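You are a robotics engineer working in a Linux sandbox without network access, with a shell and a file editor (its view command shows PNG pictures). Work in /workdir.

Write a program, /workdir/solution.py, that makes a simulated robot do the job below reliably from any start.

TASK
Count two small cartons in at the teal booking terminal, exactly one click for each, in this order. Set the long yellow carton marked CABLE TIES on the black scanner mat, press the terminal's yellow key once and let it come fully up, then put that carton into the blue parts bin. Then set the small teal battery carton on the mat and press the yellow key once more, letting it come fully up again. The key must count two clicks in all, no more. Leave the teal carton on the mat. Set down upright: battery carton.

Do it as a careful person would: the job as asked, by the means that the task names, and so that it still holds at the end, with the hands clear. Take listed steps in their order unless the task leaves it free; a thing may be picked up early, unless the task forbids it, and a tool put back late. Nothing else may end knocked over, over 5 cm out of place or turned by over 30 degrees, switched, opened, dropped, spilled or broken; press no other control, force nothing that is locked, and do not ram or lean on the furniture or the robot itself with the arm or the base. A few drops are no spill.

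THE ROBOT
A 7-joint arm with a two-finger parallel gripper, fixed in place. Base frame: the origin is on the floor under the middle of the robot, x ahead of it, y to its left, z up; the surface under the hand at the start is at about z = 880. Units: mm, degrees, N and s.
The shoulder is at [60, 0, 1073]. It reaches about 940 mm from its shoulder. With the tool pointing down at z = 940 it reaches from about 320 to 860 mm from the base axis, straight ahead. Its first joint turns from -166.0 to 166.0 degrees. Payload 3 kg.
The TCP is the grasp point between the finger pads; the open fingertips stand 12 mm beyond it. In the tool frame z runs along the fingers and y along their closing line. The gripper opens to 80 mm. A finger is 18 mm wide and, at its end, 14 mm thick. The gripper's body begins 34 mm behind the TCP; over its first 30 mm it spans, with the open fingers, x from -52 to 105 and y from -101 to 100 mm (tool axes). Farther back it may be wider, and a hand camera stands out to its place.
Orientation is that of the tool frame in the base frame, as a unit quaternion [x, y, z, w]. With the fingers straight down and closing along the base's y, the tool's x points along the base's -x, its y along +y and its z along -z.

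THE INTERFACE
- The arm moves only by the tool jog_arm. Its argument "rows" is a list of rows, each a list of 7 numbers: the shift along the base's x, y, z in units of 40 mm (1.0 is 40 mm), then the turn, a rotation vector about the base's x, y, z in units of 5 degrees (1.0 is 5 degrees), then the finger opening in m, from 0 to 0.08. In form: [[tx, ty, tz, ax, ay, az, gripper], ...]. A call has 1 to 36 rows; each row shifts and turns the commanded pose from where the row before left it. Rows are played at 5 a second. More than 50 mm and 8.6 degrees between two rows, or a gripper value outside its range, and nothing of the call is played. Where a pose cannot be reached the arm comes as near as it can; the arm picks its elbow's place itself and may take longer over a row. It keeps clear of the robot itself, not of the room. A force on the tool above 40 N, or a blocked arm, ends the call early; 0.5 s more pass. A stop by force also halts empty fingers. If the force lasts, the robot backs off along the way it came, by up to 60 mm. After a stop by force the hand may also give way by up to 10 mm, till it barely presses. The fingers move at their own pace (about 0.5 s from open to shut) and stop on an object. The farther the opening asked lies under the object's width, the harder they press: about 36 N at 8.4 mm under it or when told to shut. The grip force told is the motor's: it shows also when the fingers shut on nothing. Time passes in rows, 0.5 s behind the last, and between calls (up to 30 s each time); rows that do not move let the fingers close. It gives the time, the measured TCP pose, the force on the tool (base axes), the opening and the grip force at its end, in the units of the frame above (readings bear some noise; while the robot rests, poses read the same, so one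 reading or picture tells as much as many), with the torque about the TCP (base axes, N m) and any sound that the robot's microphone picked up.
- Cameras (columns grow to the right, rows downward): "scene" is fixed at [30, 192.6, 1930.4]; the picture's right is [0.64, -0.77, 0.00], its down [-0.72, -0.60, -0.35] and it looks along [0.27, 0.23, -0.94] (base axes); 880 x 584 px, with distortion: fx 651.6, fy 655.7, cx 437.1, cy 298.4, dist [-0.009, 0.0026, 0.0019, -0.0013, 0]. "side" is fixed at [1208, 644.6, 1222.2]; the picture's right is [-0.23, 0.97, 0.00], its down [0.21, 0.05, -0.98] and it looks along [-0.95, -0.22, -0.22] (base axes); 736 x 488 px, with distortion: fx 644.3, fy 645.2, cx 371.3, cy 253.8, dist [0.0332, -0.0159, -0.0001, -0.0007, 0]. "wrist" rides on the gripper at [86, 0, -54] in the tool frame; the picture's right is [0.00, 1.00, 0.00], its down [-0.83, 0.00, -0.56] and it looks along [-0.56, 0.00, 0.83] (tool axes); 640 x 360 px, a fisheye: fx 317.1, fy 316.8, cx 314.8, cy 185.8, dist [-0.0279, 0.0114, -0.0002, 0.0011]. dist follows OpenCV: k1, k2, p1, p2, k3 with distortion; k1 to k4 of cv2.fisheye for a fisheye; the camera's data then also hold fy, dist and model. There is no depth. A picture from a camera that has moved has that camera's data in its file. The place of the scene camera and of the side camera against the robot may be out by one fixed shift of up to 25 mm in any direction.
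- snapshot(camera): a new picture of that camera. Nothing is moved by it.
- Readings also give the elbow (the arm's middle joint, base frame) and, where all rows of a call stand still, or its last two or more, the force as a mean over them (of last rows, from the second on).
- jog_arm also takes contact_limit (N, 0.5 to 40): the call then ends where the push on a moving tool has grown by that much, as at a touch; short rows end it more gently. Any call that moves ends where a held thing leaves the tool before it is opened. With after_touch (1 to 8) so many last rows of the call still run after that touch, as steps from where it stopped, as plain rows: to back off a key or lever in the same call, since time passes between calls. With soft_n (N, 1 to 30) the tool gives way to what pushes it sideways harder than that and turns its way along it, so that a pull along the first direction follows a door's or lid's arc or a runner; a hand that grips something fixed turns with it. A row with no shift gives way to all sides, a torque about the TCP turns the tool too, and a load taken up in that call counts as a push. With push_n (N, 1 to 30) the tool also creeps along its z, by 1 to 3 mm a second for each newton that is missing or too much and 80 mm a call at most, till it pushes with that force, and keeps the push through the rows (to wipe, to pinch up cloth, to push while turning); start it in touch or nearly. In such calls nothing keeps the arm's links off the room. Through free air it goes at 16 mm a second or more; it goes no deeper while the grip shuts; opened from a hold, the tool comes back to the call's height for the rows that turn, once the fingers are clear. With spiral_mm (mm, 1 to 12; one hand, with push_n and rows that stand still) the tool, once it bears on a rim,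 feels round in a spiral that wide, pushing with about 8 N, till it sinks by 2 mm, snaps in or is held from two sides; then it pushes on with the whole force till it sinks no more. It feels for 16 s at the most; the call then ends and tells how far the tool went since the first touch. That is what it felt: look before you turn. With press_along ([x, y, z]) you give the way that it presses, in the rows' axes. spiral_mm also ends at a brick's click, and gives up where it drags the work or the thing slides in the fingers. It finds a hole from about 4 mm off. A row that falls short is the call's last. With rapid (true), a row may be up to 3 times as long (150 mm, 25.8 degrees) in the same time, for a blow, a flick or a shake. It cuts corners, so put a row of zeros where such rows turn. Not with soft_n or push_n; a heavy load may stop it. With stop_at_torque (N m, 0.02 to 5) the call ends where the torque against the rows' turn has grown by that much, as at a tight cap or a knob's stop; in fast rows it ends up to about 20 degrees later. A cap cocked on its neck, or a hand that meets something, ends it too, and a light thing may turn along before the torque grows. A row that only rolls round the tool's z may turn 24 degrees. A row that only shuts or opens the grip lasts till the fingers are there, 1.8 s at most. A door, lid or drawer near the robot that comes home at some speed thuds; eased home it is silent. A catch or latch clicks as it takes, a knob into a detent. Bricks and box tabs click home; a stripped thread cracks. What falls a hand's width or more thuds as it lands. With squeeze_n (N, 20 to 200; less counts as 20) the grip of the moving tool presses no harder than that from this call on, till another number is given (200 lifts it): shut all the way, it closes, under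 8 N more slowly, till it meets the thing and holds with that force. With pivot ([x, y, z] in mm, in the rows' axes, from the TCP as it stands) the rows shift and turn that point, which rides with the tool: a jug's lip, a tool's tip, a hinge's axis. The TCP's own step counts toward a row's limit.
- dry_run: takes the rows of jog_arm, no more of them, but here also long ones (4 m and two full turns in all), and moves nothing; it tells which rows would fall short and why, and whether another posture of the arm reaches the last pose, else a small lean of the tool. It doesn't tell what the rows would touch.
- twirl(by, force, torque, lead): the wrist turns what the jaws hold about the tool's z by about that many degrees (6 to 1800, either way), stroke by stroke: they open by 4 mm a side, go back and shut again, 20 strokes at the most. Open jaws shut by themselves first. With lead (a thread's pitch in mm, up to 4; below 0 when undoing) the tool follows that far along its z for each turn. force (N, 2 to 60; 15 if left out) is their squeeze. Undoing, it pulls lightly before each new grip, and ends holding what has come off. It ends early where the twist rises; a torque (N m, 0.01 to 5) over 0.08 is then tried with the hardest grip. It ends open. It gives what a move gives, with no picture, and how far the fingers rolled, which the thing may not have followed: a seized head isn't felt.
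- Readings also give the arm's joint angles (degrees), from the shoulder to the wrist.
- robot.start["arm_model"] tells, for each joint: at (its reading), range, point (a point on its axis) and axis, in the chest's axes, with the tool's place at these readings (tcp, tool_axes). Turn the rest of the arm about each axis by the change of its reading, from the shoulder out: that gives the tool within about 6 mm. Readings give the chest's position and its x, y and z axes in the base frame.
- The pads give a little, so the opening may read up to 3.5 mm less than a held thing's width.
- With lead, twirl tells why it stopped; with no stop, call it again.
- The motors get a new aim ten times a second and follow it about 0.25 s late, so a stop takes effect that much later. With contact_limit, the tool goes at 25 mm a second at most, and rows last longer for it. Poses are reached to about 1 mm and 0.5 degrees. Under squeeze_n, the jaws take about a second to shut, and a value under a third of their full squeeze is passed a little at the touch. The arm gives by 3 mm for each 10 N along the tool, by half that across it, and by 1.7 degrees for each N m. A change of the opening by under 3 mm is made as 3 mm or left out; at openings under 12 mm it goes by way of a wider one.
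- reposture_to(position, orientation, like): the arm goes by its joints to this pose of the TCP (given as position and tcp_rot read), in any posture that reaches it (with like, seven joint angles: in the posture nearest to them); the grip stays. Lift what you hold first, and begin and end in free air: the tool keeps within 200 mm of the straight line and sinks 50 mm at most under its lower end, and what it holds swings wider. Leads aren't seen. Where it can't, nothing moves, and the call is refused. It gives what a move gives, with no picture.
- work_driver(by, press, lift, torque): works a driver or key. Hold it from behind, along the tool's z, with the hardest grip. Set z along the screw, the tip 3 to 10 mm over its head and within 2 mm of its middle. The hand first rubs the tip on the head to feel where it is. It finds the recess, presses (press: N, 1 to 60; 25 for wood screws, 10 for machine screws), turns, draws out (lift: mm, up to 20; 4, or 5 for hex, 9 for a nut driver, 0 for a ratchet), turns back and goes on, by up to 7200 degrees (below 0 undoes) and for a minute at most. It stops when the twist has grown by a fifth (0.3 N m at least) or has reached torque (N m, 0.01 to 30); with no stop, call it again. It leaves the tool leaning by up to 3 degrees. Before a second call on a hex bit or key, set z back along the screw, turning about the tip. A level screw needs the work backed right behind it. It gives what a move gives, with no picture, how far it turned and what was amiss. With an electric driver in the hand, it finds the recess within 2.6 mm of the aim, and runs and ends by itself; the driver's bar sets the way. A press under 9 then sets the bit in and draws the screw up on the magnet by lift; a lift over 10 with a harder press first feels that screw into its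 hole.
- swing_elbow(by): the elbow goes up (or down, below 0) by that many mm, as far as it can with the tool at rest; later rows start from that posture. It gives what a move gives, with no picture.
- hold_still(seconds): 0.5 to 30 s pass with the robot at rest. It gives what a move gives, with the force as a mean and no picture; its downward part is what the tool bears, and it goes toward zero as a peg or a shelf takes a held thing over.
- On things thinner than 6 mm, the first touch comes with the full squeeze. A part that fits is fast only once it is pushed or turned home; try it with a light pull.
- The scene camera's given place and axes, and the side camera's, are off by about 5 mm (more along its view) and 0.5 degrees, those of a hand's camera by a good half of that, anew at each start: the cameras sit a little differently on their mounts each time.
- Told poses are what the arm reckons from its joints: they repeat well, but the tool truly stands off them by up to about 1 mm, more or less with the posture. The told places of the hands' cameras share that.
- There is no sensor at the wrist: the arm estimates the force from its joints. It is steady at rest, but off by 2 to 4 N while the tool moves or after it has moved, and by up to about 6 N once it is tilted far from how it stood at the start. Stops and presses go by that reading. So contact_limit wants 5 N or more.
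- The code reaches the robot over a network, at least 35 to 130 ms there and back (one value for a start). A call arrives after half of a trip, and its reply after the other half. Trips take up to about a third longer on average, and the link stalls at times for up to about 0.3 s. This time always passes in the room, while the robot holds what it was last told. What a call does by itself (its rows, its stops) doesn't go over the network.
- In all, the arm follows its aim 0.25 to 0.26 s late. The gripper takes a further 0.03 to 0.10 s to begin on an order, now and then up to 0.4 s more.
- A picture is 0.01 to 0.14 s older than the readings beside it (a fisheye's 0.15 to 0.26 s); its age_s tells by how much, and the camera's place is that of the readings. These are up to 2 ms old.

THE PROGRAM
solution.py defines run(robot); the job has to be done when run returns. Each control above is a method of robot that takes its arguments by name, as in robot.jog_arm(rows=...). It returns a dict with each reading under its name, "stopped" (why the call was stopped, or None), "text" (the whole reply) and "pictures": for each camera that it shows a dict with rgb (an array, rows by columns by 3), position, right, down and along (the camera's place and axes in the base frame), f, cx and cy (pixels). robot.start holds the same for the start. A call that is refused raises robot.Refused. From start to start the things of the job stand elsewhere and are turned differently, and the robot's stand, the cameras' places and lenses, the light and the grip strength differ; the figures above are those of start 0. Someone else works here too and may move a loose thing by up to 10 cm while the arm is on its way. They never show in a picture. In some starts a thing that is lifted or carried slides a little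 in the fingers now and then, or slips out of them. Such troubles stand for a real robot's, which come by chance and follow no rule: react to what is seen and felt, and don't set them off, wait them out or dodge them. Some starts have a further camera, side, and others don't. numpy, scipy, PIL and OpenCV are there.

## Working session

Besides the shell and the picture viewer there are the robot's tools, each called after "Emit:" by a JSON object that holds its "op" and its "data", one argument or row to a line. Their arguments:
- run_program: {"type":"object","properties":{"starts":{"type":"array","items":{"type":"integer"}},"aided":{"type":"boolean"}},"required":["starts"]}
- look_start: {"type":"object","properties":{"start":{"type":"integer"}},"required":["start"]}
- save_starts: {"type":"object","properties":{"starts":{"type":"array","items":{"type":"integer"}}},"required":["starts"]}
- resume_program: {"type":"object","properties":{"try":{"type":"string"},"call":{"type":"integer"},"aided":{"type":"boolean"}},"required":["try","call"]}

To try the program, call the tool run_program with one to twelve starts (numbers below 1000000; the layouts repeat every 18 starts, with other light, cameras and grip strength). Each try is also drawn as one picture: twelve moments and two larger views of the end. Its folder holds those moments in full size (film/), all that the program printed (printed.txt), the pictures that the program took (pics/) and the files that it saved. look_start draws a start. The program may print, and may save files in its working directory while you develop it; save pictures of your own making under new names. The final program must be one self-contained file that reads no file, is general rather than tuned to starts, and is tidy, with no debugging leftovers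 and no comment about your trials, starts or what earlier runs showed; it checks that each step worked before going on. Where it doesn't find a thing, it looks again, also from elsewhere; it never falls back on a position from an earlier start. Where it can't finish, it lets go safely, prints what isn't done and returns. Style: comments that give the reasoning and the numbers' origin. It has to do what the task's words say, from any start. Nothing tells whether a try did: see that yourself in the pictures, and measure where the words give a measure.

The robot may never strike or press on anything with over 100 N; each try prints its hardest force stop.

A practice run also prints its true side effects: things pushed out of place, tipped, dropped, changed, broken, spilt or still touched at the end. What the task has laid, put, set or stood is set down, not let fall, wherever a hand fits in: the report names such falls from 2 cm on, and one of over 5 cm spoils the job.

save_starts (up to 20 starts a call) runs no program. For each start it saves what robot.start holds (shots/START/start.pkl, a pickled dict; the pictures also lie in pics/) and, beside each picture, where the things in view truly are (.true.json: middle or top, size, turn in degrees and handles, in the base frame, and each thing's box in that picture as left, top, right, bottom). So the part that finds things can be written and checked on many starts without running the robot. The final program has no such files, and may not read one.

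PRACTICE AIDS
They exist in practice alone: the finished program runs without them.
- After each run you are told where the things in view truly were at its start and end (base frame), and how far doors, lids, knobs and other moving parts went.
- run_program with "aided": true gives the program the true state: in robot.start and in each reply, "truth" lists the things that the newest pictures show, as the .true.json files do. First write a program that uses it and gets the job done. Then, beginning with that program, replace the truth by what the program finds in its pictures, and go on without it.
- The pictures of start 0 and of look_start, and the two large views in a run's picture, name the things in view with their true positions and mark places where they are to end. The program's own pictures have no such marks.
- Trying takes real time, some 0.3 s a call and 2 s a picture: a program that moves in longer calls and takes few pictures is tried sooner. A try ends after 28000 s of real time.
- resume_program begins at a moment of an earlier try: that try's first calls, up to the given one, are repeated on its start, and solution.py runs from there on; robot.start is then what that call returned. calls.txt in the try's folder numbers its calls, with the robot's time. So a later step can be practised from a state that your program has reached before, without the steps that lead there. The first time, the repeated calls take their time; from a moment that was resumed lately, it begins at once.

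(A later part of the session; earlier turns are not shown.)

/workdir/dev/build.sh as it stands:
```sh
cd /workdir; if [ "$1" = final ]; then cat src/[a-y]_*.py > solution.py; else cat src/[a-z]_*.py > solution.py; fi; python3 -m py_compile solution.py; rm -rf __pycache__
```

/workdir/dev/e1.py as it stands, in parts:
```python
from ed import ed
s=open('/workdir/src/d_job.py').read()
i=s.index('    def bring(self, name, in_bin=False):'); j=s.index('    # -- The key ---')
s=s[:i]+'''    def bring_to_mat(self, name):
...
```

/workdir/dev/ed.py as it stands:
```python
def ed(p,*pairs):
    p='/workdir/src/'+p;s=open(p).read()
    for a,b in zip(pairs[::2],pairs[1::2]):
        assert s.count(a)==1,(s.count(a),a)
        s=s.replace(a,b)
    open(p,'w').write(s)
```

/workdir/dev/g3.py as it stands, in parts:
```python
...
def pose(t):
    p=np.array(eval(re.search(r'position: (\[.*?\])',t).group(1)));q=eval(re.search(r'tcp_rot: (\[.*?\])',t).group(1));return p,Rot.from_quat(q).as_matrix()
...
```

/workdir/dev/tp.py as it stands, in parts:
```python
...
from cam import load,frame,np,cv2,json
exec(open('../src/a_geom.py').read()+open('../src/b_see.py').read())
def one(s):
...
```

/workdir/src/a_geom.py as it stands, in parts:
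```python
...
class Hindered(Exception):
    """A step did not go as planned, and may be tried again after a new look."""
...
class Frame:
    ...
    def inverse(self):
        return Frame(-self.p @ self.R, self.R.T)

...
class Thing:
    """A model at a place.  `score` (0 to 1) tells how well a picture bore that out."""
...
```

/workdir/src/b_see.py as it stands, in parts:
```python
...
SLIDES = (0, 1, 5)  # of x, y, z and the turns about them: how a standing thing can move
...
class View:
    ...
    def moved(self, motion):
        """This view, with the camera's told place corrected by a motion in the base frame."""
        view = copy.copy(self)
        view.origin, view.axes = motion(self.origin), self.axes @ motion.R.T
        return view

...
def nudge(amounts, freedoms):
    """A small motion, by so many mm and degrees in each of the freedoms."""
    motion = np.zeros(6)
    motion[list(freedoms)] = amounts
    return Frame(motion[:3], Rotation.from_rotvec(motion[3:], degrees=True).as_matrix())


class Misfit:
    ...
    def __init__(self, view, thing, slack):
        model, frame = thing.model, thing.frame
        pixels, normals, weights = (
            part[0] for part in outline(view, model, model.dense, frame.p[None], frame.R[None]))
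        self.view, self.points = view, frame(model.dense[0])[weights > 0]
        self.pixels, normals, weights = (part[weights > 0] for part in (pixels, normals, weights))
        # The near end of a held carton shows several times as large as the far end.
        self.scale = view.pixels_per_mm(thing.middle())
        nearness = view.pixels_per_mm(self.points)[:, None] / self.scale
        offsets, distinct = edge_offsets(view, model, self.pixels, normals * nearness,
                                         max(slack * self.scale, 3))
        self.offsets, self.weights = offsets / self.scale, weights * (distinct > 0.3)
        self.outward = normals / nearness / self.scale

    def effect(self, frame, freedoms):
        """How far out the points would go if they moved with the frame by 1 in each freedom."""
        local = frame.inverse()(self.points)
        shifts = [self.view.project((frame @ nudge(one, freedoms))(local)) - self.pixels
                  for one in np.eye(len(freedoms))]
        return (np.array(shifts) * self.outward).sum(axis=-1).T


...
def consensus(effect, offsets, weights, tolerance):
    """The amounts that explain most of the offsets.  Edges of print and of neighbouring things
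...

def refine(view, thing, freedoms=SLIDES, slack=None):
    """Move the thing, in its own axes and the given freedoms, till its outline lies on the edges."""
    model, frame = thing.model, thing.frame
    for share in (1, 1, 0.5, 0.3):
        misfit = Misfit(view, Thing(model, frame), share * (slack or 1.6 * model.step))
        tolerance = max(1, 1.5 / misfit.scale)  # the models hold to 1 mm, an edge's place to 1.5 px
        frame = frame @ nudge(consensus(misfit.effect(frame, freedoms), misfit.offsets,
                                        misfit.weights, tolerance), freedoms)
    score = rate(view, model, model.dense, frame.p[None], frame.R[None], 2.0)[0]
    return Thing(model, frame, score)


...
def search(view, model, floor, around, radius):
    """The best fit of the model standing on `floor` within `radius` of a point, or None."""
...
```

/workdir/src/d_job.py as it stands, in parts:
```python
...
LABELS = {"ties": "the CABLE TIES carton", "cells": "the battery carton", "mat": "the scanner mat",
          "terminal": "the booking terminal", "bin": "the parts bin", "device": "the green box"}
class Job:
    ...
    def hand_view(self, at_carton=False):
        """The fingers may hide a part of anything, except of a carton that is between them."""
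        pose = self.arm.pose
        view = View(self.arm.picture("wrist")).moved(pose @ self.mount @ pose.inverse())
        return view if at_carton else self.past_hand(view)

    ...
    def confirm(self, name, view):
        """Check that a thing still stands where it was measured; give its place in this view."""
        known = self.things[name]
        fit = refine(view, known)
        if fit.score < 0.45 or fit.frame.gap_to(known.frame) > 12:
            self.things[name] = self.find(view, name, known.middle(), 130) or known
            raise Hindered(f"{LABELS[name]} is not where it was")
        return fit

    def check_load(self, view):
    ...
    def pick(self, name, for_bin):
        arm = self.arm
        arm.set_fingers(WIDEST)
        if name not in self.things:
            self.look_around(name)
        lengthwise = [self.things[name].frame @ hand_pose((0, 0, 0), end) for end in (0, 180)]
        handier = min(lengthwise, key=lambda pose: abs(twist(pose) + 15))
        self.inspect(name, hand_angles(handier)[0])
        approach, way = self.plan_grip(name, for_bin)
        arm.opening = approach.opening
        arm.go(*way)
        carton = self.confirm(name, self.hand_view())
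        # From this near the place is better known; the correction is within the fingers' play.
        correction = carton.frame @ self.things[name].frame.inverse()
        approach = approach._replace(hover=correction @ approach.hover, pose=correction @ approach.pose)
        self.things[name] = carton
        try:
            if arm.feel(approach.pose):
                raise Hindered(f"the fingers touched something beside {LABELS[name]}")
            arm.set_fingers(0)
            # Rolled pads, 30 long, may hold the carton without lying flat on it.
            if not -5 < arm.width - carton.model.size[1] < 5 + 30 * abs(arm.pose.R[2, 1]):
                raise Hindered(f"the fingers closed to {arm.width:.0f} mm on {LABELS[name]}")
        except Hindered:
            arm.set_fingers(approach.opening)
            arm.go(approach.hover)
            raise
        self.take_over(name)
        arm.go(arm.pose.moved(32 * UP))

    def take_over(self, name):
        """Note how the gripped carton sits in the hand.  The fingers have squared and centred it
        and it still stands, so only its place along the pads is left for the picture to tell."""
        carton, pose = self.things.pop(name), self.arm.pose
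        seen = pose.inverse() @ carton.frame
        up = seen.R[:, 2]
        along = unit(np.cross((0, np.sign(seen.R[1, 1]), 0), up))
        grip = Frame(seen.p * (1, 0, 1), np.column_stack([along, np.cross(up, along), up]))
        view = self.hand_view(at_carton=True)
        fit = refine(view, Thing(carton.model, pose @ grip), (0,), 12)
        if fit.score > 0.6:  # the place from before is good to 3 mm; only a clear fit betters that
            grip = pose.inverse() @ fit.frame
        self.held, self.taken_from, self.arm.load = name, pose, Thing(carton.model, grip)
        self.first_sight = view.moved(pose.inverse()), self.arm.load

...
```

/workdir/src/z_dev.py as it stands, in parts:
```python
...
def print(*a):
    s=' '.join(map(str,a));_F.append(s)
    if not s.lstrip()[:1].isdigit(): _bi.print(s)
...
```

```bash
cd /workdir; sh dev/build.sh; awk '$1>72 && $1<150 || $1+0==0' runs/035_start251/dev.txt | sed -n 5,200p | sed 's/ q\[.*\]//' | cut -c1-150; echo; awk '$1>78 && $1<130|| $1+0==0' runs/035_start247/dev.txt | sed -n 3,200p| sed 's/ q\[.*\]//' | cut -c1-150
```

```text
  73.3 take_over load [-3.1, -0.0, -3.6] [180.0, -35.2, -179.8]
  74.7 jog n3  -> [421.8, 631.8, 950.3] err1.0 F[0.1, 0.2, -0.8] w49.5 g19.2  
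  74.7 choose into the bin: [703.0, 609.0, 952.0] [257.0, 35.0, 0.0] tw-33 sp710
  78.3 jog n13  -> [702.5, 609.2, 1005.9] err0.6 F[0.9, -0.5, -0.3] w49.5 g18.6  
  78.3   print s0.99 moved [-0.0, -0.0, -0.0] [0.0, 0.0, 0.0]
  78.3 check_load False #17 ('ties', 0) s1.00 [702.6, 609.7, 1010.6] [76.6, 0.4, 0.3]
  80.5 jog n13 {'contact_limit': 7} -> [702.4, 609.3, 995.1] err45.8 F[0.1, 1.1, 0.0] w49.5 g19.1  stopped in row 2: the force on the tool changed by 
  81.8 jog n12 {'contact_limit': 7} -> [702.5, 609.5, 992.8] err43.5 F[0.1, 0.4, 1.0] w49.5 g18.8  stopped in row 2: the force on the tool changed by 
  81.8   print s0.74 moved [-2.0, -0.0, -3.1] [0.0, 8.0, 0.0]
  81.8 check_load True #18 ('ties', 0) s1.00 [702.7, 610.5, 1001.1] [76.5, 8.5, -0.0]
  83.6 jog n2  -> [703.0, 608.9, 1005.8] err0.7 F[-0.3, 0.2, -0.6] w49.5 g19.0  
  83.6   print s0.76 moved [1.5, 0.0, 7.6] [-0.0, 18.6, -0.0]
  83.6 check_load True #19 ('ties', 0) s1.00 [704.2, 613.9, 1003.0] [76.6, 18.3, 0.2]
Hindered: the carton met something on its way down.
  90.5 jog n13  -> [422.7, 631.5, 951.3] err1.0 F[0.8, -1.0, 1.3] w49.5 g18.0  
  93.8 jog n13 {'contact_limit': 7} -> [422.2, 631.3, 931.9] err0.7 F[-0.9, 0.4, 0.4] w49.5 g18.8  
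  94.8 jog n1 {'squeeze_n': 20} -> [422.2, 631.3, 931.9] err0.0 F[-1.0, 0.6, 1.4] w69.4 g0.1  
  96.3 jog n4  -> [422.1, 631.0, 982.0] err0.3 F[0.7, 0.5, 1.6] w69.4 g0.2  
Hindered: no clear way onto the mat.
  96.3 choose to look from: [644.0, 560.0, 1092.0] [224.0, 12.0, 0.0] tw0 sp710
  99.5 jog n12  -> [644.0, 560.2, 1091.6] err0.5 F[-0.8, 0.3, 1.4] w69.4 g0.1  
  99.5 find fish #20 ('bin', 0) s0.96 [700.0, 647.0, 960.0] [7.0, 0.0, 0.0]
 101.1 jog n1 {'squeeze_n': 20} -> [644.3, 560.7, 1092.5] err1.1 F[-1.3, -0.2, 0.6] w80.0 g0.2  
 101.1 choose to look from: [399.0, 590.0, 1010.0] [241.0, 24.0, 0.0] tw-1 sp524
 104.3 jog n12  -> [398.4, 590.5, 1009.8] err1.1 F[0.3, 0.0, 0.9] w80.0 g0.1  
 104.3 find fish #21 ('ties', 0) s0.98 [418.2, 624.2, 924.0] [60.9, 0.0, 0.0]
 104.3 choose to grip the CABLE TIES carton: [404.0, 598.0, 919.0] [241.0, 40.0, 0.0] tw-1 sp492
 107.5 jog n4  -> [404.6, 597.4, 959.4] err1.2 F[0.5, -0.4, 1.0] w80.0 g0.1  
 107.5   confirm #22 ('ties', 0) s0.77 [419.6, 629.8, 924.0] [59.0, 0.0, 0.0] gap 5.7
 109.9 jog n3 {'contact_limit': 7} -> [404.1, 604.5, 918.9] err0.4 F[0.5, 0.1, 1.8] w80.0 g0.0  
 112.1 jog n1 {'squeeze_n': 20} -> [404.2, 604.3, 918.9] err0.2 F[1.1, -1.0, 1.2] w49.5 g18.5  
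 112.1   take_over #23 ('ties', 0) s0.44 [411.0, 615.7, 924.0] [59.0, 0.0, 0.0] gap 16.6
 112.1 take_over load [-26.1, -0.0, 15.3] [-180.0, -40.0, -179.9]
 113.5 jog !! Slipped('the carton left the fingers') ('stopped in row 3: the held thing left the tool; the commanded pose is now the measured one', 34
The fingers have lost the CABLE TIES carton.
 114.6 jog n1 {'squeeze_n': 20} -> [404.2, 604.5, 951.1] err0.1 F[0.2, 0.8, 0.1] w55.8 g0.0  
 116.0 jog n2 {'contact_limit': 7} -> [404.2, 604.4, 971.2] err0.2 F[-0.7, -0.3, 0.2] w55.8 g0.3  
 116.0 choose to look from: [627.0, 574.0, 1073.0] [225.0, 24.0, 0.0] tw0 sp660
 119.1 jog n11  -> [627.3, 573.4, 1073.1] err0.2 F[-0.1, 0.1, -0.4] w55.8 g0.0  
 119.1 find fish #24 ('bin', 0) s0.94 [700.7, 646.5, 960.0] [7.1, 0.0, 0.0]
 120.7 jog n1 {'squeeze_n': 20} -> [627.4, 573.3, 1073.3] err0.2 F[-0.1, 0.3, -0.5] w79.6 g0.0  
 120.7 choose to look from: [386.0, 575.0, 1014.0] [239.0, 12.0, 0.0] tw1 sp547
 123.7 jog n11  -> [386.3, 575.5, 1014.4] err0.5 F[1.5, -0.6, -0.5] w79.6 g0.1  
 123.7 find fish #25 ('ties', 0) s0.97 [415.9, 623.4, 924.0] [57.6, 0.0, 0.0]
 123.7 choose to grip the CABLE TIES carton: [400.0, 598.0, 919.0] [238.0, 40.0, 0.0] tw3 sp490
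 126.9 jog n5  -> [399.2, 597.9, 958.6] err0.7 F[-0.5, -0.4, 2.0] w79.6 g0.0  
 126.9   confirm #26 ('ties', 0) s0.77 [418.6, 626.5, 924.0] [58.8, 0.0, 0.0] gap 4.2
 129.2 jog n3 {'contact_limit': 7} -> [404.1, 600.6, 919.0] err1.1 F[0.1, -0.2, 1.7] w79.6 g0.1  
 131.2 jog n1 {'squeeze_n': 20} -> [404.2, 600.6, 919.1] err0.2 F[0.3, 0.4, 2.4] w49.5 g19.1  
 131.2   take_over #27 ('ties', 0) s0.42 [410.5, 610.9, 924.0] [58.6, 0.0, 0.0] gap 17.7
 131.2 take_over load [-25.8, 0.0, 15.4] [-180.0, -40.2, -180.0]
 132.6 jog n3  -> [403.7, 600.9, 950.7] err0.7 F[-0.6, -0.6, -1.4] w49.5 g18.9  
 132.6 choose into the bin: [706.0, 607.0, 960.0] [263.0, 40.0, 0.0] tw-40 sp710
 136.6 jog n14  -> [705.2, 606.4, 1004.5] err0.9 F[-0.3, -0.6, 1.6] w49.5 g18.9  
 136.6   print s0.97 moved [0.0, -0.0, -0.0] [0.0, 0.0, 0.0]
 136.6 check_load False #28 ('ties', 0) s1.00 [708.6, 635.9, 1009.4] [83.3, -0.1, -0.1]
 141.3 jog n12 {'contact_limit': 7} -> [705.8, 606.9, 958.1] err1.0 F[-0.2, 0.1, 1.9] w49.5 g18.7  
 141.3   print s0.25 moved [-0.7, -0.0, -18.1] [0.0, 28.1, 0.0]
 141.3 check_load False #29 ('ties', 0) s1.00 [709.2, 636.4, 963.0] [83.3, -0.1, -0.1]
 143.2 jog n1 {'squeeze_n': 20} -> [705.8, 607.0, 958.0] err0.1 F[-0.2, -0.2, 2.4] w56.6 g0.0  
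 144.4 jog n3  -> [705.7, 607.1, 1004.8] err0.3 F[1.0, -1.1, 2.2] w56.6 g0.0  
 144.4 choose to look from: [716.0, 523.0, 1049.0] [277.0, 36.0, 0.0] tw-59 sp708
 146.2 jog n5  -> [715.8, 522.7, 1049.2] err0.5 F[-0.4, 0.0, 0.9] w56.6 g0.1  
 147.7 elbow -43->-18 tcp moved 0.4
 147.7 in_bin True
 149.1 jog n1 {'squeeze_n': 20} -> [716.3, 523.3, 1049.2] err1.0 F[0.1, -1.5, 2.6] w80.0 g0.0  
 149.1 choose to look from: [207.0, 515.0, 1029.0] [241.0, 0.0, 0.0] tw13 sp477
Counted in with one click: the CABLE TIES carton.
Counted in with one click: the battery carton.

  82.5 jog n20  -> [603.9, -599.5, 1005.6] err0.3 F[-0.2, 1.9, -1.0] w49.3 g17.2  
  82.5   print s0.96 moved [0.0, 0.0, -0.0] [0.0, 0.0, 0.0]
  82.5 check_load False #17 ('ties', 0) s1.00 [601.8, -599.5, 1009.9] [-179.8, 0.1, 0.1]
  84.8 jog n13 {'contact_limit': 7} -> [605.0, -598.8, 994.7] err49.0 F[0.2, 1.0, -1.6] w49.5 g17.0  stopped in row 2: the force on the tool changed b
  86.2 jog n12 {'contact_limit': 7} -> [604.7, -599.3, 989.0] err43.3 F[0.4, 0.7, -1.0] w49.5 g17.2  stopped in row 2: the force on the tool changed b
  86.2   print s0.67 moved [0.3, 0.0, 0.8] [-0.0, 18.7, 0.0]
  86.2 check_load True #18 ('ties', 0) s1.00 [603.9, -599.3, 992.9] [-179.5, -18.8, 0.4]
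  87.9 jog n2  -> [603.0, -599.5, 1006.1] err1.2 F[-0.2, 0.4, -2.3] w49.5 g17.1  
  87.9   print s0.66 moved [0.3, 0.0, 0.8] [-0.0, 18.7, 0.0]
  87.9 check_load False #19 ('ties', 0) s1.00 [602.2, -599.5, 1010.0] [-179.3, -18.5, -0.2]
Hindered: the carton met something on its way down.
  87.9 choose onto the mat: [631.0, -320.0, 921.0] [150.0, 29.0, -0.0] tw1 sp478
  96.0 jog n22  -> [631.9, -319.9, 951.8] err1.5 F[-0.4, 1.9, -1.8] w49.5 g17.2  
  96.0   print s0.62 moved [-1.8, 0.0, 0.8] [-0.0, 15.9, 0.0]
  96.0 check_load False #20 ('ties', 0) s1.00 [630.2, -318.9, 955.3] [150.4, -0.0, -0.4]
 100.5 jog n14 {'contact_limit': 7} -> [631.0, -320.0, 919.7] err5.2 F[-0.7, 1.1, -0.2] w49.5 g17.2  stopped in row 13: the force on the tool changed 
 100.5   print s0.62 moved [-3.0, 0.0, -0.0] [-0.0, 16.0, 0.0]
 100.5 check_load False #21 ('ties', 0) s1.00 [629.3, -319.0, 923.2] [150.0, -0.2, 0.2]
 102.3 jog n1 {'squeeze_n': 20} -> [631.0, -320.0, 919.8] err0.1 F[-1.1, 1.3, -0.5] w70.6 g0.1  
 103.5 jog n3  -> [630.7, -320.0, 958.3] err0.3 F[-0.6, 1.1, -1.0] w70.6 g0.2  
 103.5 choose to look from: [584.0, -293.0, 1004.0] [151.0, 24.0, 0.0] tw0 sp444
 105.0 jog n4  -> [583.2, -293.2, 1004.3] err0.5 F[0.6, 1.3, -0.1] w70.6 g0.1  
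 105.0 find fish #22 ('ties', 0) s0.99 [630.2, -319.7, 924.0] [149.9, 0.0, 0.0]
 105.0 choose to look from: [568.0, -550.0, 1134.0] [133.0, 0.0, 0.0] tw-0 sp713
 109.3 jog n15  -> [568.6, -549.9, 1133.7] err0.9 F[-0.1, 1.6, 0.5] w70.6 g0.1  
 110.2 elbow 18->19 tcp moved 0.3
 110.2 find fish #23 ('bin', 0) s0.90 [638.1, -598.8, 960.0] [-89.6, 0.0, 0.0]
 111.6 jog n1 {'squeeze_n': 20} -> [568.7, -549.8, 1134.1] err0.1 F[-0.2, 1.5, 0.6] w79.9 g0.1  
 111.6 choose to look from: [585.0, -293.0, 1005.0] [150.0, 24.0, 0.0] tw1 sp445
 115.4 jog n15  -> [584.8, -292.6, 1005.2] err0.9 F[-0.9, -0.5, 0.9] w79.9 g0.1  
 115.4 find fish #24 ('ties', 0) s0.99 [630.4, -320.0, 924.0] [150.0, 0.0, 0.0]
 115.4 choose to grip the CABLE TIES carton: [630.0, -320.0, 919.0] [150.0, 15.0, 0.0] tw1 sp516
 119.8 jog n4  -> [630.0, -320.2, 957.6] err0.6 F[-0.5, 1.3, 0.0] w79.9 g0.0  
 119.8   confirm #25 ('ties', 0) s0.00 [633.3, -314.5, 924.0] [147.4, 0.0, 0.0] gap 6.3
 119.8 find fish #25 ('ties', 0) s0.98 [681.2, -380.9, 924.0] [149.6, 0.0, 0.0]
Hindered: the CABLE TIES carton is not where it was.
 119.8 choose to look from: [566.0, -571.0, 1092.0] [159.0, 12.0, 0.0] tw-27 sp671
 124.4 jog n16  -> [565.8, -571.0, 1092.5] err0.6 F[-0.5, 0.5, -0.3] w79.9 g0.1  
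 125.3 elbow 11->11 tcp moved 0.2
 125.3 find fish #26 ('bin', 0) s0.89 [638.1, -599.7, 960.0] [-89.7, 0.0, 0.0]
 125.3 choose to look from: [636.0, -354.0, 1005.0] [150.0, 24.0, 0.0] tw-1 sp519
 129.3 jog n14  -> [635.6, -354.5, 1004.4] err0.9 F[-0.3, 0.6, -0.3] w79.9 g0.1  
 129.3 find fish #27 ('ties', 0) s1.00 [685.4, -386.5, 924.0] [149.7, 0.0, 0.0]
 129.3 choose to grip the CABLE TIES carton: [685.0, -386.0, 919.0] [150.0, 15.0, 0.0] tw-1 sp597
Counted in with one click: the CABLE TIES carton.
Counted in with one click: the battery carton.
```

```bash
cd /workdir; cat runs/02[45]_*/dev.txt runs/03[145]_*/dev.txt | grep "  confirm" | python3 -c "
import sys,re,numpy as np
A=np.array([[float(x) for x in re.search(r' s([\d.]+) .*gap ([\d.]+)',l).groups()] for l in sys.stdin])
for lo,hi in((0,.45),(.45,.7),(.7,.8),(.8,.85),(.85,.9),(.9,.95),(.95,1.01)):
    g=A[(A[:,0]>=lo)&(A[:,0]<hi),1];print(lo,hi,len(g),np.sort(g)[::-1][:8],g.mean().round(1) if len(g) else '')
"; cat runs/02[45]_*/dev.txt runs/03[145]_*/dev.txt | grep "  take_over #" | python3 -c "
import sys,re,numpy as np
A=np.array([[float(x) for x in re.search(r' s([\d.]+) .*gap ([\d.]+)',l).groups()] for l in sys.stdin])
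for lo,hi in((0,.45),(.45,.6),(.6,.7),(.7,.8),(.8,.9),(.9,1.01)):
    g=A[(A[:,0]>=lo)&(A[:,0]<hi),1];print(lo,hi,len(g),np.sort(g)[::-1][:8],g.mean().round(1) if len(g) else '')
"
```

```text
0 0.45 5 [14.6 13.5  6.3  5.3  0. ] 7.9
0.45 0.7 6 [6.2 5.  4.8 4.4 3.8 2.4] 4.4
0.7 0.8 6 [5.7 4.2 4.  3.2 2.7 1.6] 3.6
0.8 0.85 2 [2.8 1.8] 2.3
0.85 0.9 9 [3.1 2.6 2.6 2.5 1.7 1.4 1.4 0.7] 1.8
0.9 0.95 5 [1.6 1.5 1.1 0.9 0.4] 1.1
0.95 1.01 95 [3.8 3.7 2.1 1.9 1.9 1.8 1.8 1.8] 1.0
0 0.45 18 [17.7 16.6  9.2  4.9  4.8  4.5  4.5  4. ] 4.6
0.45 0.6 14 [5.7 4.7 4.3 4.  3.7 3.7 3.5 3.4] 3.2
0.6 0.7 29 [18.6  4.7  4.5  3.7  3.2  3.1  2.8  2.3] 2.1
0.7 0.8 43 [6.1 3.7 2.2 2.2 2.1 1.9 1.9 1.7] 1.0
0.8 0.9 13 [2.5 2.4 2.3 1.5 1.4 1.2 1.1 0.8] 1.2
0.9 1.01 6 [1.3 1.1 0.8 0.8 0.4 0.3] 0.8
```

```bash
cd /workdir; grep -B6 -A12 "take_over #.*gap 18.6" runs/*/dev.txt | sed 's/ q\[.*\]//' | cut -c1-190
```

```text
runs/025_start236/dev.txt-  80.4 find fish #16 ('ties', 0) s0.88 [417.1, 527.9, 924.0] [-120.3, 0.0, 0.0]
runs/025_start236/dev.txt-  80.4 choose to grip the CABLE TIES carton: [417.0, 528.0, 919.0] [240.0, 20.0, 0.0] tw-4 sp484
runs/025_start236/dev.txt-  85.0 jog n4  -> [416.9, 528.0, 954.7] err1.3 F[1.8, -2.2, -1.8] w79.9 g0.1  
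runs/025_start236/dev.txt-  85.0   confirm #17 ('ties', 0) s0.98 [415.1, 524.9, 924.0] [-120.2, 0.0, 0.0] gap 3.7
runs/025_start236/dev.txt-  87.1 jog n3 {'contact_limit': 7} -> [415.0, 524.9, 919.0] err0.2 F[1.2, -2.1, -0.5] w79.9 g0.1  
runs/025_start236/dev.txt-  88.7 jog n1 {'squeeze_n': 20} -> [415.2, 524.7, 920.3] err1.3 F[2.1, -2.2, 2.2] w49.3 g18.9  
runs/025_start236/dev.txt:  88.7   take_over #18 ('ties', 0) s0.60 [424.6, 540.8, 924.0] [-120.2, 0.0, 0.1] gap 18.6
runs/025_start236/dev.txt-  88.7 take_over load [-18.8, 0.0, 2.9] [0.0, 20.1, 180.0]
runs/025_start236/dev.txt-  89.9 jog n3  -> [415.6, 524.6, 951.3] err1.1 F[0.6, -3.4, -3.0] w49.3 g19.6  
runs/025_start236/dev.txt-  89.9 find radi #19 ('cells', 0) s0.83 [539.0, 287.0, 934.0] [40.6, 0.0, 0.0]
runs/025_start236/dev.txt-  89.9 find radi #19 ('bin', 0) s0.77 [710.3, 540.9, 960.0] [1.3, 0.0, 0.0]
runs/025_start236/dev.txt-  89.9 choose into the bin: [700.0, 531.0, 949.0] [270.0, 20.0, 0.0] tw-50 sp704
runs/025_start236/dev.txt-  92.3 jog !! Slipped('the carton left the fingers') ('stopped in row 4: the held thing left the tool; the commanded pose is now the measured one', 25.6, [497.8, 50
runs/025_start236/dev.txt-The fingers have lost the CABLE TIES carton.
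runs/025_start236/dev.txt-  93.2 jog n1 {'squeeze_n': 20} -> [497.9, 502.2, 973.5] err0.2 F[1.6, -1.9, -1.2] w56.5 g0.1  
runs/025_start236/dev.txt-  93.2 choose to look from: [667.0, 471.0, 1092.0] [245.0, 12.0, 0.0] tw-27 sp676
runs/025_start236/dev.txt-  96.8 jog n14  -> [667.4, 470.1, 1092.6] err0.9 F[0.5, -1.1, -1.1] w56.5 g0.0  
runs/025_start236/dev.txt-  96.8 find fish #20 ('bin', 0) s0.95 [700.1, 541.1, 960.0] [0.2, 0.0, 0.0]
runs/025_start236/dev.txt-  98.0 jog n1 {'squeeze_n': 20} -> [667.2, 470.1, 1092.8] err0.3 F[0.1, -1.0, -1.4] w79.9 g0.1  
```

```bash
cd /workdir/dev; python3 - <<'E'
from ed import ed
ed('d_job.py',
'''        """Check that a thing still stands where it was measured; give its place in this view."""
''','''        """Check that a thing still stands where it was measured, and give its place.  A leaning
        hand sees it end on, and may misjudge it by 6; so only a very clear fit corrects that."""
''',
'''            raise Hindered(f"{LABELS[name]} is not where it was")
        return fit
''','''            raise Hindered(f"{LABELS[name]} is not where it was")
        return fit if fit.score > 0.9 else known
''',
'''        # From this near the place is better known; the correction is within the fingers' play.
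''','''        # The correction is within the fingers' play, so the approach needs no new plan.
''',
'''        """Note how the gripped carton sits in the hand.  The fingers have squared and centred it
        and it still stands, so only its place along the pads is left for the picture to tell."""
''','''        """Note how the gripped carton sits in the hand, and how it looks from there.  It still
        stands where it was measured, but the fingers have squared and centred it."""
''',
'''        view = self.hand_view(at_carton=True)
        fit = refine(view, Thing(carton.model, pose @ grip), (0,), 12)
        if fit.score > 0.6:  # the place from before is good to 3 mm; only a clear fit betters that
            grip = pose.inverse() @ fit.frame
''','',
'''view.moved(pose.inverse()), self.arm.load''','''self.hand_view(at_carton=True).moved(pose.inverse()), self.arm.load''',
)
ed('b_see.py',
'''def refine(view, thing, freedoms=SLIDES, slack=None):
    """Move the thing, in its own axes and the given freedoms, till its outline lies on the edges."""''',
'''def refine(view, thing, slack=None):
    """Slide and turn the standing thing till its outline lies on the picture's edges."""''',
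'''        frame = frame @ nudge(consensus(misfit.effect(frame, freedoms), misfit.offsets,
                                        misfit.weights, tolerance), freedoms)''',
'''        amounts = consensus(misfit.effect(frame, SLIDES), misfit.offsets, misfit.weights, tolerance)
        frame = frame @ nudge(amounts, SLIDES)''',
'''        # The near end of a held carton shows several times as large as the far end.''',
'''        # From close by, a thing's near end shows several times as large as its far end.''')
E
grep -n "refine(" ../src/[a-d]*.py | cut -c1-140; sh build.sh
```

```text
../src/b_see.py:212:def refine(view, thing, slack=None):
../src/b_see.py:308:    best = max((refine(view, start) for start in starts[:5]), key=lambda fit: fit.score)
../src/b_see.py:310:    return max(best, refine(view, best), refine(view, about_face), key=lambda fit: fit.score)
../src/d_job.py:200:            best = refine(view, Thing(best.model, best.frame.moved(rise * UP)))
../src/d_job.py:313:        fit = refine(view, known)
../src/d_job.py:333:        fit = refine(view, known)
../src/d_job.py:557:        terminal = refine(view, self.things["terminal"], slack=14)
```

Emit:
{"op": "run_program", "data": {
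  "starts": [254,256,257,259,260,261,263,264,266,267,276,287]
}}

```text
start 254: the program ran to its end; ended at 165 s after 134 calls; force stops 0; side effects: none; picture: runs/036_start254/film.png
truly, at the start (base frame, mm): cable tie box middle [135.0, 535.0, 900.0], turned -132.0 degrees; scanner mat top [420.0, 578.0, 884.0], turned 0.0 degrees; booking terminal scan key middle [190.0, 660.0, 938.0], slid to -0.0 (shut 0.0, open 3.0); parts bin middle [700.0, 540.0, 920.0], turned 180.0 degrees; battery box middle [532.0, 294.0, 907.0], turned -140.0 degrees
truly, at the end (base frame, mm): cable tie box middle [703.0, 530.0, 933.0], turned -90.0 degrees; scanner mat top [420.0, 578.0, 884.0], turned 0.0 degrees; booking terminal scan key middle [190.0, 660.0, 938.0], slid to -0.0 (shut 0.0, open 3.0); parts bin middle [701.0, 540.0, 920.0], turned 180.0 degrees; battery box middle [420.0, 528.0, 911.0], turned -120.0 degrees; tagged direct box middle [0.0, 378.0, 905.0], turned 0.0 degrees; booking terminal mode dial middle [90.0, 662.0, 947.0], turned to 0.0 degrees (shut 0.0, open 100.0); booking terminal power switch middle [0.0, 667.0, 955.0], turned to 50.0 degrees (shut 0.0, open 50.0)
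truly, parts that move: booking terminal scan key slides from 0 (shut) to 3 (open) mm: -0 at the start, -0 to 3 on the way, -0 at the end; booking terminal mode dial turns from 0 (shut) to 100 (open) degrees: 0 at the start, 0 to 0 on the way, 0 at the end; booking terminal power switch turns from 0 (shut) to 50 (open) degrees: 50 at the start, 50 to 50 on the way, 50 at the end
The fingers have lost the CABLE TIES carton.
The fingers have lost the battery carton.
Counted in with one click: the CABLE TIES carton.
Counted in with one click: the battery carton.

start 256: the program ran to its end; ended at 135 s after 102 calls; force stops 0; side effects: none; picture: runs/036_start256/film.png
truly, at the start (base frame, mm): cable tie box middle [130.0, 409.0, 900.0], turned 114.0 degrees; scanner mat top [320.0, 628.0, 884.0], turned 0.0 degrees; booking terminal scan key middle [90.0, 710.0, 938.0], slid to -0.0 (shut 0.0, open 3.0); parts bin middle [600.0, 590.0, 920.0], turned 180.0 degrees; battery box middle [359.0, 348.0, 907.0], turned 89.0 degrees; tagged direct box middle [-100.0, 428.0, 905.0], turned 0.0 degrees; booking terminal mode dial middle [-10.0, 712.0, 947.0], turned to 0.0 degrees (shut 0.0, open 100.0); booking terminal power switch middle [-100.0, 717.0, 955.0], turned to 50.0 degrees (shut 0.0, open 50.0); tagged network switch middle [-330.0, 448.0, 895.0], turned 5.0 degrees
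truly, at the end (base frame, mm): cable tie box middle [602.0, 588.0, 933.0], turned 90.0 degrees; scanner mat top [320.0, 628.0, 884.0], turned 0.0 degrees; booking terminal scan key middle [90.0, 710.0, 938.0], slid to -0.0 (shut 0.0, open 3.0); parts bin middle [600.0, 590.0, 920.0], turned 180.0 degrees; battery box middle [321.0, 578.0, 911.0], turned 60.0 degrees; tagged direct box middle [-100.0, 428.0, 905.0], turned 0.0 degrees; booking terminal mode dial middle [-10.0, 712.0, 947.0], turned to 0.0 degrees (shut 0.0, open 100.0)
truly, parts that move: booking terminal scan key slides from 0 (shut) to 3 (open) mm: -0 at the start, -0 to 3 on the way, -0 at the end; booking terminal mode dial turns from 0 (shut) to 100 (open) degrees: 0 at the start, 0 to 0 on the way, 0 at the end; booking terminal power switch turns from 0 (shut) to 50 (open) degrees: 50 at the start, 50 to 50 on the way, 50 at the end
Counted in with one click: the CABLE TIES carton.
Counted in with one click: the battery carton.

start 257: the program ran to its end; ended at 213 s after 156 calls; force stops 0; side effects: none; picture: runs/036_start257/film.png
truly, at the start (base frame, mm): cable tie box middle [215.0, 438.0, 900.0], turned 26.0 degrees; scanner mat top [270.0, 678.0, 884.0], turned 0.0 degrees; booking terminal scan key middle [40.0, 760.0, 938.0], slid to -0.0 (shut 0.0, open 3.0); parts bin middle [550.0, 640.0, 920.0], turned 180.0 degrees; battery box middle [57.0, 540.0, 907.0], turned -56.0 degrees
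truly, at the end (base frame, mm): cable tie box middle [552.0, 629.0, 933.0], turned 91.0 degrees; scanner mat top [270.0, 678.0, 884.0], turned 0.0 degrees; booking terminal scan key middle [40.0, 760.0, 938.0], slid to -0.0 (shut 0.0, open 3.0); parts bin middle [550.0, 640.0, 920.0], turned 180.0 degrees; battery box middle [270.0, 627.0, 911.0], turned -105.0 degrees; tagged direct box middle [-150.0, 478.0, 905.0], turned 0.0 degrees
truly, parts that move: booking terminal scan key slides from 0 (shut) to 3 (open) mm: -0 at the start, -0 to 3 on the way, -0 at the end; booking terminal mode dial turns from 0 (shut) to 100 (open) degrees: 0 at the start, 0 to 0 on the way, 0 at the end; booking terminal power switch turns from 0 (shut) to 50 (open) degrees: 50 at the start, 50 to 50 on the way, 50 at the end
Hindered: the carton met something on its way down.
Counted in with one click: the CABLE TIES carton.
Counted in with one click: the battery carton.

start 259: the program ran to its end; ended at 165 s after 126 calls; force stops 0; side effects: none; picture: runs/036_start259/film.png
truly, at the start (base frame, mm): cable tie box middle [346.0, 205.0, 900.0], turned 135.0 degrees; scanner mat top [670.0, 218.0, 884.0], turned -45.0 degrees; booking terminal scan key middle [566.0, 438.0, 938.0], slid to -0.0 (shut 0.0, open 3.0); parts bin middle [842.0, -7.0, 920.0], turned 135.0 degrees; battery box middle [467.0, 71.0, 907.0], turned 135.0 degrees
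truly, at the end (base frame, mm): cable tie box middle [843.0, -7.0, 933.0], turned 45.0 degrees; scanner mat top [670.0, 218.0, 884.0], turned -45.0 degrees; booking terminal scan key middle [566.0, 438.0, 938.0], slid to -0.0 (shut 0.0, open 3.0); parts bin middle [842.0, -7.0, 920.0], turned 135.0 degrees; battery box middle [636.0, 183.0, 911.0], turned -165.0 degrees; tagged direct box middle [232.0, 373.0, 905.0], turned -45.0 degrees; booking terminal mode dial middle [496.0, 510.0, 947.0], turned to 0.0 degrees (shut 0.0, open 100.0); booking terminal power switch middle [436.0, 577.0, 955.0], turned to 50.0 degrees (shut 0.0, open 50.0)
truly, parts that move: booking terminal scan key slides from 0 (shut) to 3 (open) mm: -0 at the start, -0 to 3 on the way, -0 at the end; booking terminal mode dial turns from 0 (shut) to 100 (open) degrees: 0 at the start, 0 to 0 on the way, 0 at the end; booking terminal power switch turns from 0 (shut) to 50 (open) degrees: 50 at the start, 50 to 50 on the way, 50 at the end
The fingers have lost the CABLE TIES carton.
Counted in with one click: the CABLE TIES carton.
Counted in with one click: the battery carton.

start 260: the program ran to its end; ended at 131 s after 102 calls; force stops 0; side effects: none; picture: runs/036_start260/film.png
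truly, at the start (base frame, mm): cable tie box middle [108.0, 437.0, 900.0], turned -17.0 degrees; scanner mat top [370.0, 578.0, 884.0], turned 0.0 degrees; booking terminal scan key middle [140.0, 660.0, 938.0], slid to -0.0 (shut 0.0, open 3.0); parts bin middle [650.0, 540.0, 920.0], turned 180.0 degrees; battery box middle [410.0, 309.0, 907.0], turned 70.0 degrees
truly, at the end (base frame, mm): cable tie box middle [650.0, 532.0, 933.0], turned -90.0 degrees; scanner mat top [370.0, 578.0, 884.0], turned 0.0 degrees; booking terminal scan key middle [140.0, 660.0, 938.0], slid to -0.0 (shut 0.0, open 3.0); parts bin middle [650.0, 540.0, 920.0], turned 180.0 degrees; battery box middle [370.0, 528.0, 911.0], turned 60.0 degrees; tagged direct box middle [-50.0, 378.0, 905.0], turned 0.0 degrees; booking terminal mode dial middle [40.0, 662.0, 947.0], turned to 0.0 degrees (shut 0.0, open 100.0); booking terminal power switch middle [-50.0, 667.0, 955.0], turned to 50.0 degrees (shut 0.0, open 50.0)
truly, parts that move: booking terminal scan key slides from 0 (shut) to 3 (open) mm: -0 at the start, -0 to 3 on the way, -0 at the end; booking terminal mode dial turns from 0 (shut) to 100 (open) degrees: 0 at the start, 0 to 0 on the way, 0 at the end; booking terminal power switch turns from 0 (shut) to 50 (open) degrees: 50 at the start, 50 to 50 on the way, 50 at the end
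Counted in with one click: the CABLE TIES carton.
Counted in with one click: the battery carton.

start 261: the program ran to its end; ended at 134 s after 105 calls; force stops 0; side effects: none; picture: runs/036_start261/film.png
truly, at the start (base frame, mm): cable tie box middle [431.0, 195.0, 900.0], turned 56.0 degrees; scanner mat top [741.0, 147.0, 884.0], turned -45.0 degrees; booking terminal scan key middle [636.0, 368.0, 938.0], slid to -0.0 (shut 0.0, open 3.0); parts bin middle [912.0, -78.0, 920.0], turned 135.0 degrees; battery box middle [655.0, -38.0, 907.0], turned -111.0 degrees; tagged direct box middle [303.0, 303.0, 905.0], turned -45.0 degrees
truly, at the end (base frame, mm): cable tie box middle [914.0, -76.0, 933.0], turned 45.0 degrees; scanner mat top [741.0, 147.0, 884.0], turned -45.0 degrees; booking terminal scan key middle [636.0, 368.0, 938.0], slid to -0.0 (shut 0.0, open 3.0); parts bin middle [912.0, -78.0, 920.0], turned 135.0 degrees; battery box middle [707.0, 111.0, 911.0], turned -166.0 degrees; tagged direct box middle [303.0, 303.0, 905.0], turned -45.0 degrees
truly, parts that move: booking terminal scan key slides from 0 (shut) to 3 (open) mm: -0 at the start, -0 to 3 on the way, -0 at the end; booking terminal mode dial turns from 0 (shut) to 100 (open) degrees: 0 at the start, 0 to 0 on the way, 0 at the end; booking terminal power switch turns from 0 (shut) to 50 (open) degrees: 50 at the start, 50 to 50 on the way, 50 at the end
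Counted in with one click: the CABLE TIES carton.
Counted in with one click: the battery carton.

start 263: the program ran to its end; ended at 137 s after 103 calls; force stops 0; side effects: none; picture: runs/036_start263/film.png
truly, at the start (base frame, mm): cable tie box middle [216.0, 772.0, 900.0], turned -2.0 degrees; scanner mat top [423.0, 607.0, 884.0], turned -45.0 degrees; booking terminal scan key middle [318.0, 827.0, 938.0], slid to -0.0 (shut 0.0, open 3.0); parts bin middle [594.0, 382.0, 920.0], turned 135.0 degrees; battery box middle [169.0, 493.0, 907.0], turned -42.0 degrees
truly, at the end (base frame, mm): cable tie box middle [593.0, 380.0, 933.0], turned -135.0 degrees; scanner mat top [423.0, 607.0, 884.0], turned -45.0 degrees; booking terminal scan key middle [318.0, 827.0, 938.0], slid to -0.0 (shut 0.0, open 3.0); parts bin middle [594.0, 382.0, 920.0], turned 135.0 degrees; battery box middle [387.0, 571.0, 911.0], turned -119.0 degrees; marker pen middle [402.0, 288.0, 889.0], turned 25.0 degrees
truly, parts that move: booking terminal scan key slides from 0 (shut) to 3 (open) mm: -0 at the start, -0 to 3 on the way, -0 at the end; booking terminal mode dial turns from 0 (shut) to 100 (open) degrees: 0 at the start, 0 to 0 on the way, 0 at the end; booking terminal power switch turns from 0 (shut) to 50 (open) degrees: 50 at the start, 50 to 50 on the way, 50 at the end
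Counted in with one click: the CABLE TIES carton.
Counted in with one click: the battery carton.

start 264: the program ran to its end; ended at 141 s after 104 calls; force stops 0; side effects: none; picture: runs/036_start264/film.png
truly, at the start (base frame, mm): cable tie box middle [122.0, 474.0, 900.0], turned -50.0 degrees; scanner mat top [420.0, 578.0, 884.0], turned 0.0 degrees; booking terminal scan key middle [190.0, 660.0, 938.0], slid to -0.0 (shut 0.0, open 3.0); parts bin middle [700.0, 540.0, 920.0], turned 180.0 degrees; battery box middle [269.0, 310.0, 907.0], turned -71.0 degrees; marker pen middle [630.0, 338.0, 889.0], turned 70.0 degrees
truly, at the end (base frame, mm): cable tie box middle [701.0, 530.0, 933.0], turned -89.0 degrees; scanner mat top [420.0, 578.0, 884.0], turned 0.0 degrees; booking terminal scan key middle [190.0, 660.0, 938.0], slid to -0.0 (shut 0.0, open 3.0); parts bin middle [700.0, 540.0, 920.0], turned -180.0 degrees; battery box middle [420.0, 528.0, 911.0], turned -120.0 degrees; tagged direct box middle [0.0, 378.0, 905.0], turned 0.0 degrees; booking terminal mode dial middle [90.0, 662.0, 947.0], turned to 0.0 degrees (shut 0.0, open 100.0); booking terminal power switch middle [0.0, 667.0, 955.0], turned to 50.0 degrees (shut 0.0, open 50.0)
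truly, parts that move: booking terminal scan key slides from 0 (shut) to 3 (open) mm: -0 at the start, -0 to 3 on the way, -0 at the end; booking terminal mode dial turns from 0 (shut) to 100 (open) degrees: 0 at the start, 0 to 0 on the way, 0 at the end; booking terminal power switch turns from 0 (shut) to 50 (open) degrees: 50 at the start, 50 to 50 on the way, 50 at the end
Counted in with one click: the CABLE TIES carton.
Counted in with one click: the battery carton.

start 266: the program ran to its end; ended at 137 s after 103 calls; force stops 0; side effects: none; picture: runs/036_start266/film.png
truly, at the start (base frame, mm): cable tie box middle [119.0, 504.0, 900.0], turned -76.0 degrees; scanner mat top [320.0, 678.0, 884.0], turned 0.0 degrees; booking terminal scan key middle [90.0, 760.0, 938.0], slid to -0.0 (shut 0.0, open 3.0); parts bin middle [600.0, 640.0, 920.0], turned 180.0 degrees; battery box middle [311.0, 400.0, 907.0], turned 157.0 degrees; marker pen middle [530.0, 438.0, 889.0], turned 70.0 degrees
truly, at the end (base frame, mm): cable tie box middle [601.0, 638.0, 933.0], turned -89.0 degrees; scanner mat top [320.0, 678.0, 884.0], turned 0.0 degrees; booking terminal scan key middle [90.0, 760.0, 938.0], slid to -0.0 (shut 0.0, open 3.0); parts bin middle [600.0, 640.0, 920.0], turned 180.0 degrees; battery box middle [319.0, 626.0, 911.0], turned 60.0 degrees; tagged direct box middle [-100.0, 478.0, 905.0], turned 0.0 degrees
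truly, parts that move: booking terminal scan key slides from 0 (shut) to 3 (open) mm: -0 at the start, -0 to 3 on the way, -0 at the end; booking terminal mode dial turns from 0 (shut) to 100 (open) degrees: 0 at the start, 0 to 0 on the way, 0 at the end; booking terminal power switch turns from 0 (shut) to 50 (open) degrees: 50 at the start, 50 to 50 on the way, 50 at the end
Counted in with one click: the CABLE TIES carton.
Counted in with one click: the battery carton.

start 267: the program ran to its end; ended at 157 s after 126 calls; force stops 0; side effects: none; picture: runs/036_start267/film.png
truly, at the start (base frame, mm): cable tie box middle [459.0, -88.0, 900.0], turned -138.0 degrees; scanner mat top [628.0, -320.0, 884.0], turned -90.0 degrees; booking terminal scan key middle [710.0, -90.0, 938.0], slid to -0.0 (shut 0.0, open 3.0); parts bin middle [590.0, -600.0, 920.0], turned 90.0 degrees; battery box middle [339.0, -153.0, 907.0], turned 58.0 degrees; booking terminal mode dial middle [712.0, 10.0, 947.0], turned to 0.0 degrees (shut 0.0, open 100.0); booking terminal power switch middle [717.0, 100.0, 955.0], turned to 50.0 degrees (shut 0.0, open 50.0); tagged direct box middle [428.0, 100.0, 905.0], turned -90.0 degrees
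truly, at the end (base frame, mm): cable tie box middle [584.0, -601.0, 933.0], turned -180.0 degrees; scanner mat top [628.0, -320.0, 884.0], turned -90.0 degrees; booking terminal scan key middle [710.0, -90.0, 938.0], slid to -0.0 (shut 0.0, open 3.0); parts bin middle [590.0, -600.0, 920.0], turned 90.0 degrees; battery box middle [577.0, -348.0, 911.0], turned -45.0 degrees; tagged direct box middle [428.0, 100.0, 905.0], turned -90.0 degrees; booking terminal mode dial middle [712.0, 10.0, 947.0], turned to 0.0 degrees (shut 0.0, open 100.0); booking terminal power switch middle [717.0, 100.0, 955.0], turned to 50.0 degrees (shut 0.0, open 50.0)
truly, parts that move: booking terminal scan key slides from 0 (shut) to 3 (open) mm: -0 at the start, -0 to 3 on the way, -0 at the end; booking terminal mode dial turns from 0 (shut) to 100 (open) degrees: 0 at the start, 0 to 0 on the way, 0 at the end; booking terminal power switch turns from 0 (shut) to 50 (open) degrees: 50 at the start, 50 to 50 on the way, 50 at the end
The fingers have lost the CABLE TIES carton.
Counted in with one click: the CABLE TIES carton.
Counted in with one click: the battery carton.

start 276: the program ran to its end; ended at 142 s after 111 calls; force stops 0; side effects: none; picture: runs/036_start276/film.png
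truly, at the start (base frame, mm): cable tie box middle [190.0, 417.0, 900.0], turned -168.0 degrees; scanner mat top [420.0, 678.0, 884.0], turned 0.0 degrees; booking terminal scan key middle [190.0, 760.0, 938.0], slid to -0.0 (shut 0.0, open 3.0); parts bin middle [700.0, 640.0, 920.0], turned 180.0 degrees; battery box middle [342.0, 486.0, 907.0], turned -111.0 degrees; tagged direct box middle [0.0, 478.0, 905.0], turned 0.0 degrees; tagged network switch middle [-230.0, 498.0, 895.0], turned 5.0 degrees; booking terminal power switch middle [0.0, 767.0, 955.0], turned to 50.0 degrees (shut 0.0, open 50.0); booking terminal mode dial middle [90.0, 762.0, 947.0], turned to 0.0 degrees (shut 0.0, open 100.0)
truly, at the end (base frame, mm): cable tie box middle [705.0, 637.0, 933.0], turned -104.0 degrees; scanner mat top [420.0, 678.0, 884.0], turned 0.0 degrees; booking terminal scan key middle [190.0, 760.0, 938.0], slid to -0.0 (shut 0.0, open 3.0); parts bin middle [700.0, 640.0, 920.0], turned 180.0 degrees; battery box middle [419.0, 627.0, 911.0], turned -120.0 degrees; tagged direct box middle [0.0, 478.0, 905.0], turned 0.0 degrees
truly, parts that move: booking terminal scan key slides from 0 (shut) to 3 (open) mm: -0 at the start, -0 to 3 on the way, -0 at the end; booking terminal power switch turns from 0 (shut) to 50 (open) degrees: 50 at the start, 50 to 50 on the way, 50 at the end; booking terminal mode dial turns from 0 (shut) to 100 (open) degrees: 0 at the start, 0 to 0 on the way, 0 at the end
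Hindered: the CABLE TIES carton is not where it was.
Counted in with one click: the CABLE TIES carton.
Counted in with one click: the battery carton.

start 287: the program ran to its end; ended at 131 s after 106 calls; force stops 0; side effects: none; picture: runs/036_start287/film.png
truly, at the start (base frame, mm): cable tie box middle [151.0, 638.0, 900.0], turned -168.0 degrees; scanner mat top [420.0, 678.0, 884.0], turned 0.0 degrees; booking terminal scan key middle [190.0, 760.0, 938.0], slid to -0.0 (shut 0.0, open 3.0); parts bin middle [700.0, 640.0, 920.0], turned 180.0 degrees; battery box middle [220.0, 531.0, 907.0], turned -118.0 degrees; booking terminal mode dial middle [90.0, 762.0, 947.0], turned to 0.0 degrees (shut 0.0, open 100.0); tagged direct box middle [0.0, 478.0, 905.0], turned 0.0 degrees; booking terminal power switch middle [0.0, 767.0, 955.0], turned to 50.0 degrees (shut 0.0, open 50.0)
truly, at the end (base frame, mm): cable tie box middle [707.0, 639.0, 933.0], turned -104.0 degrees; scanner mat top [420.0, 678.0, 884.0], turned 0.0 degrees; booking terminal scan key middle [190.0, 760.0, 938.0], slid to -0.0 (shut 0.0, open 3.0); parts bin middle [700.0, 640.0, 920.0], turned 180.0 degrees; battery box middle [419.0, 627.0, 911.0], turned -120.0 degrees; tagged direct box middle [0.0, 478.0, 905.0], turned 0.0 degrees
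truly, parts that move: booking terminal scan key slides from 0 (shut) to 3 (open) mm: -0 at the start, -0 to 3 on the way, -0 at the end; booking terminal mode dial turns from 0 (shut) to 100 (open) degrees: 0 at the start, 0 to 0 on the way, 0 at the end; booking terminal power switch turns from 0 (shut) to 50 (open) degrees: 50 at the start, 50 to 50 on the way, 50 at the end
Counted in with one click: the CABLE TIES carton.
Counted in with one click: the battery carton.
```

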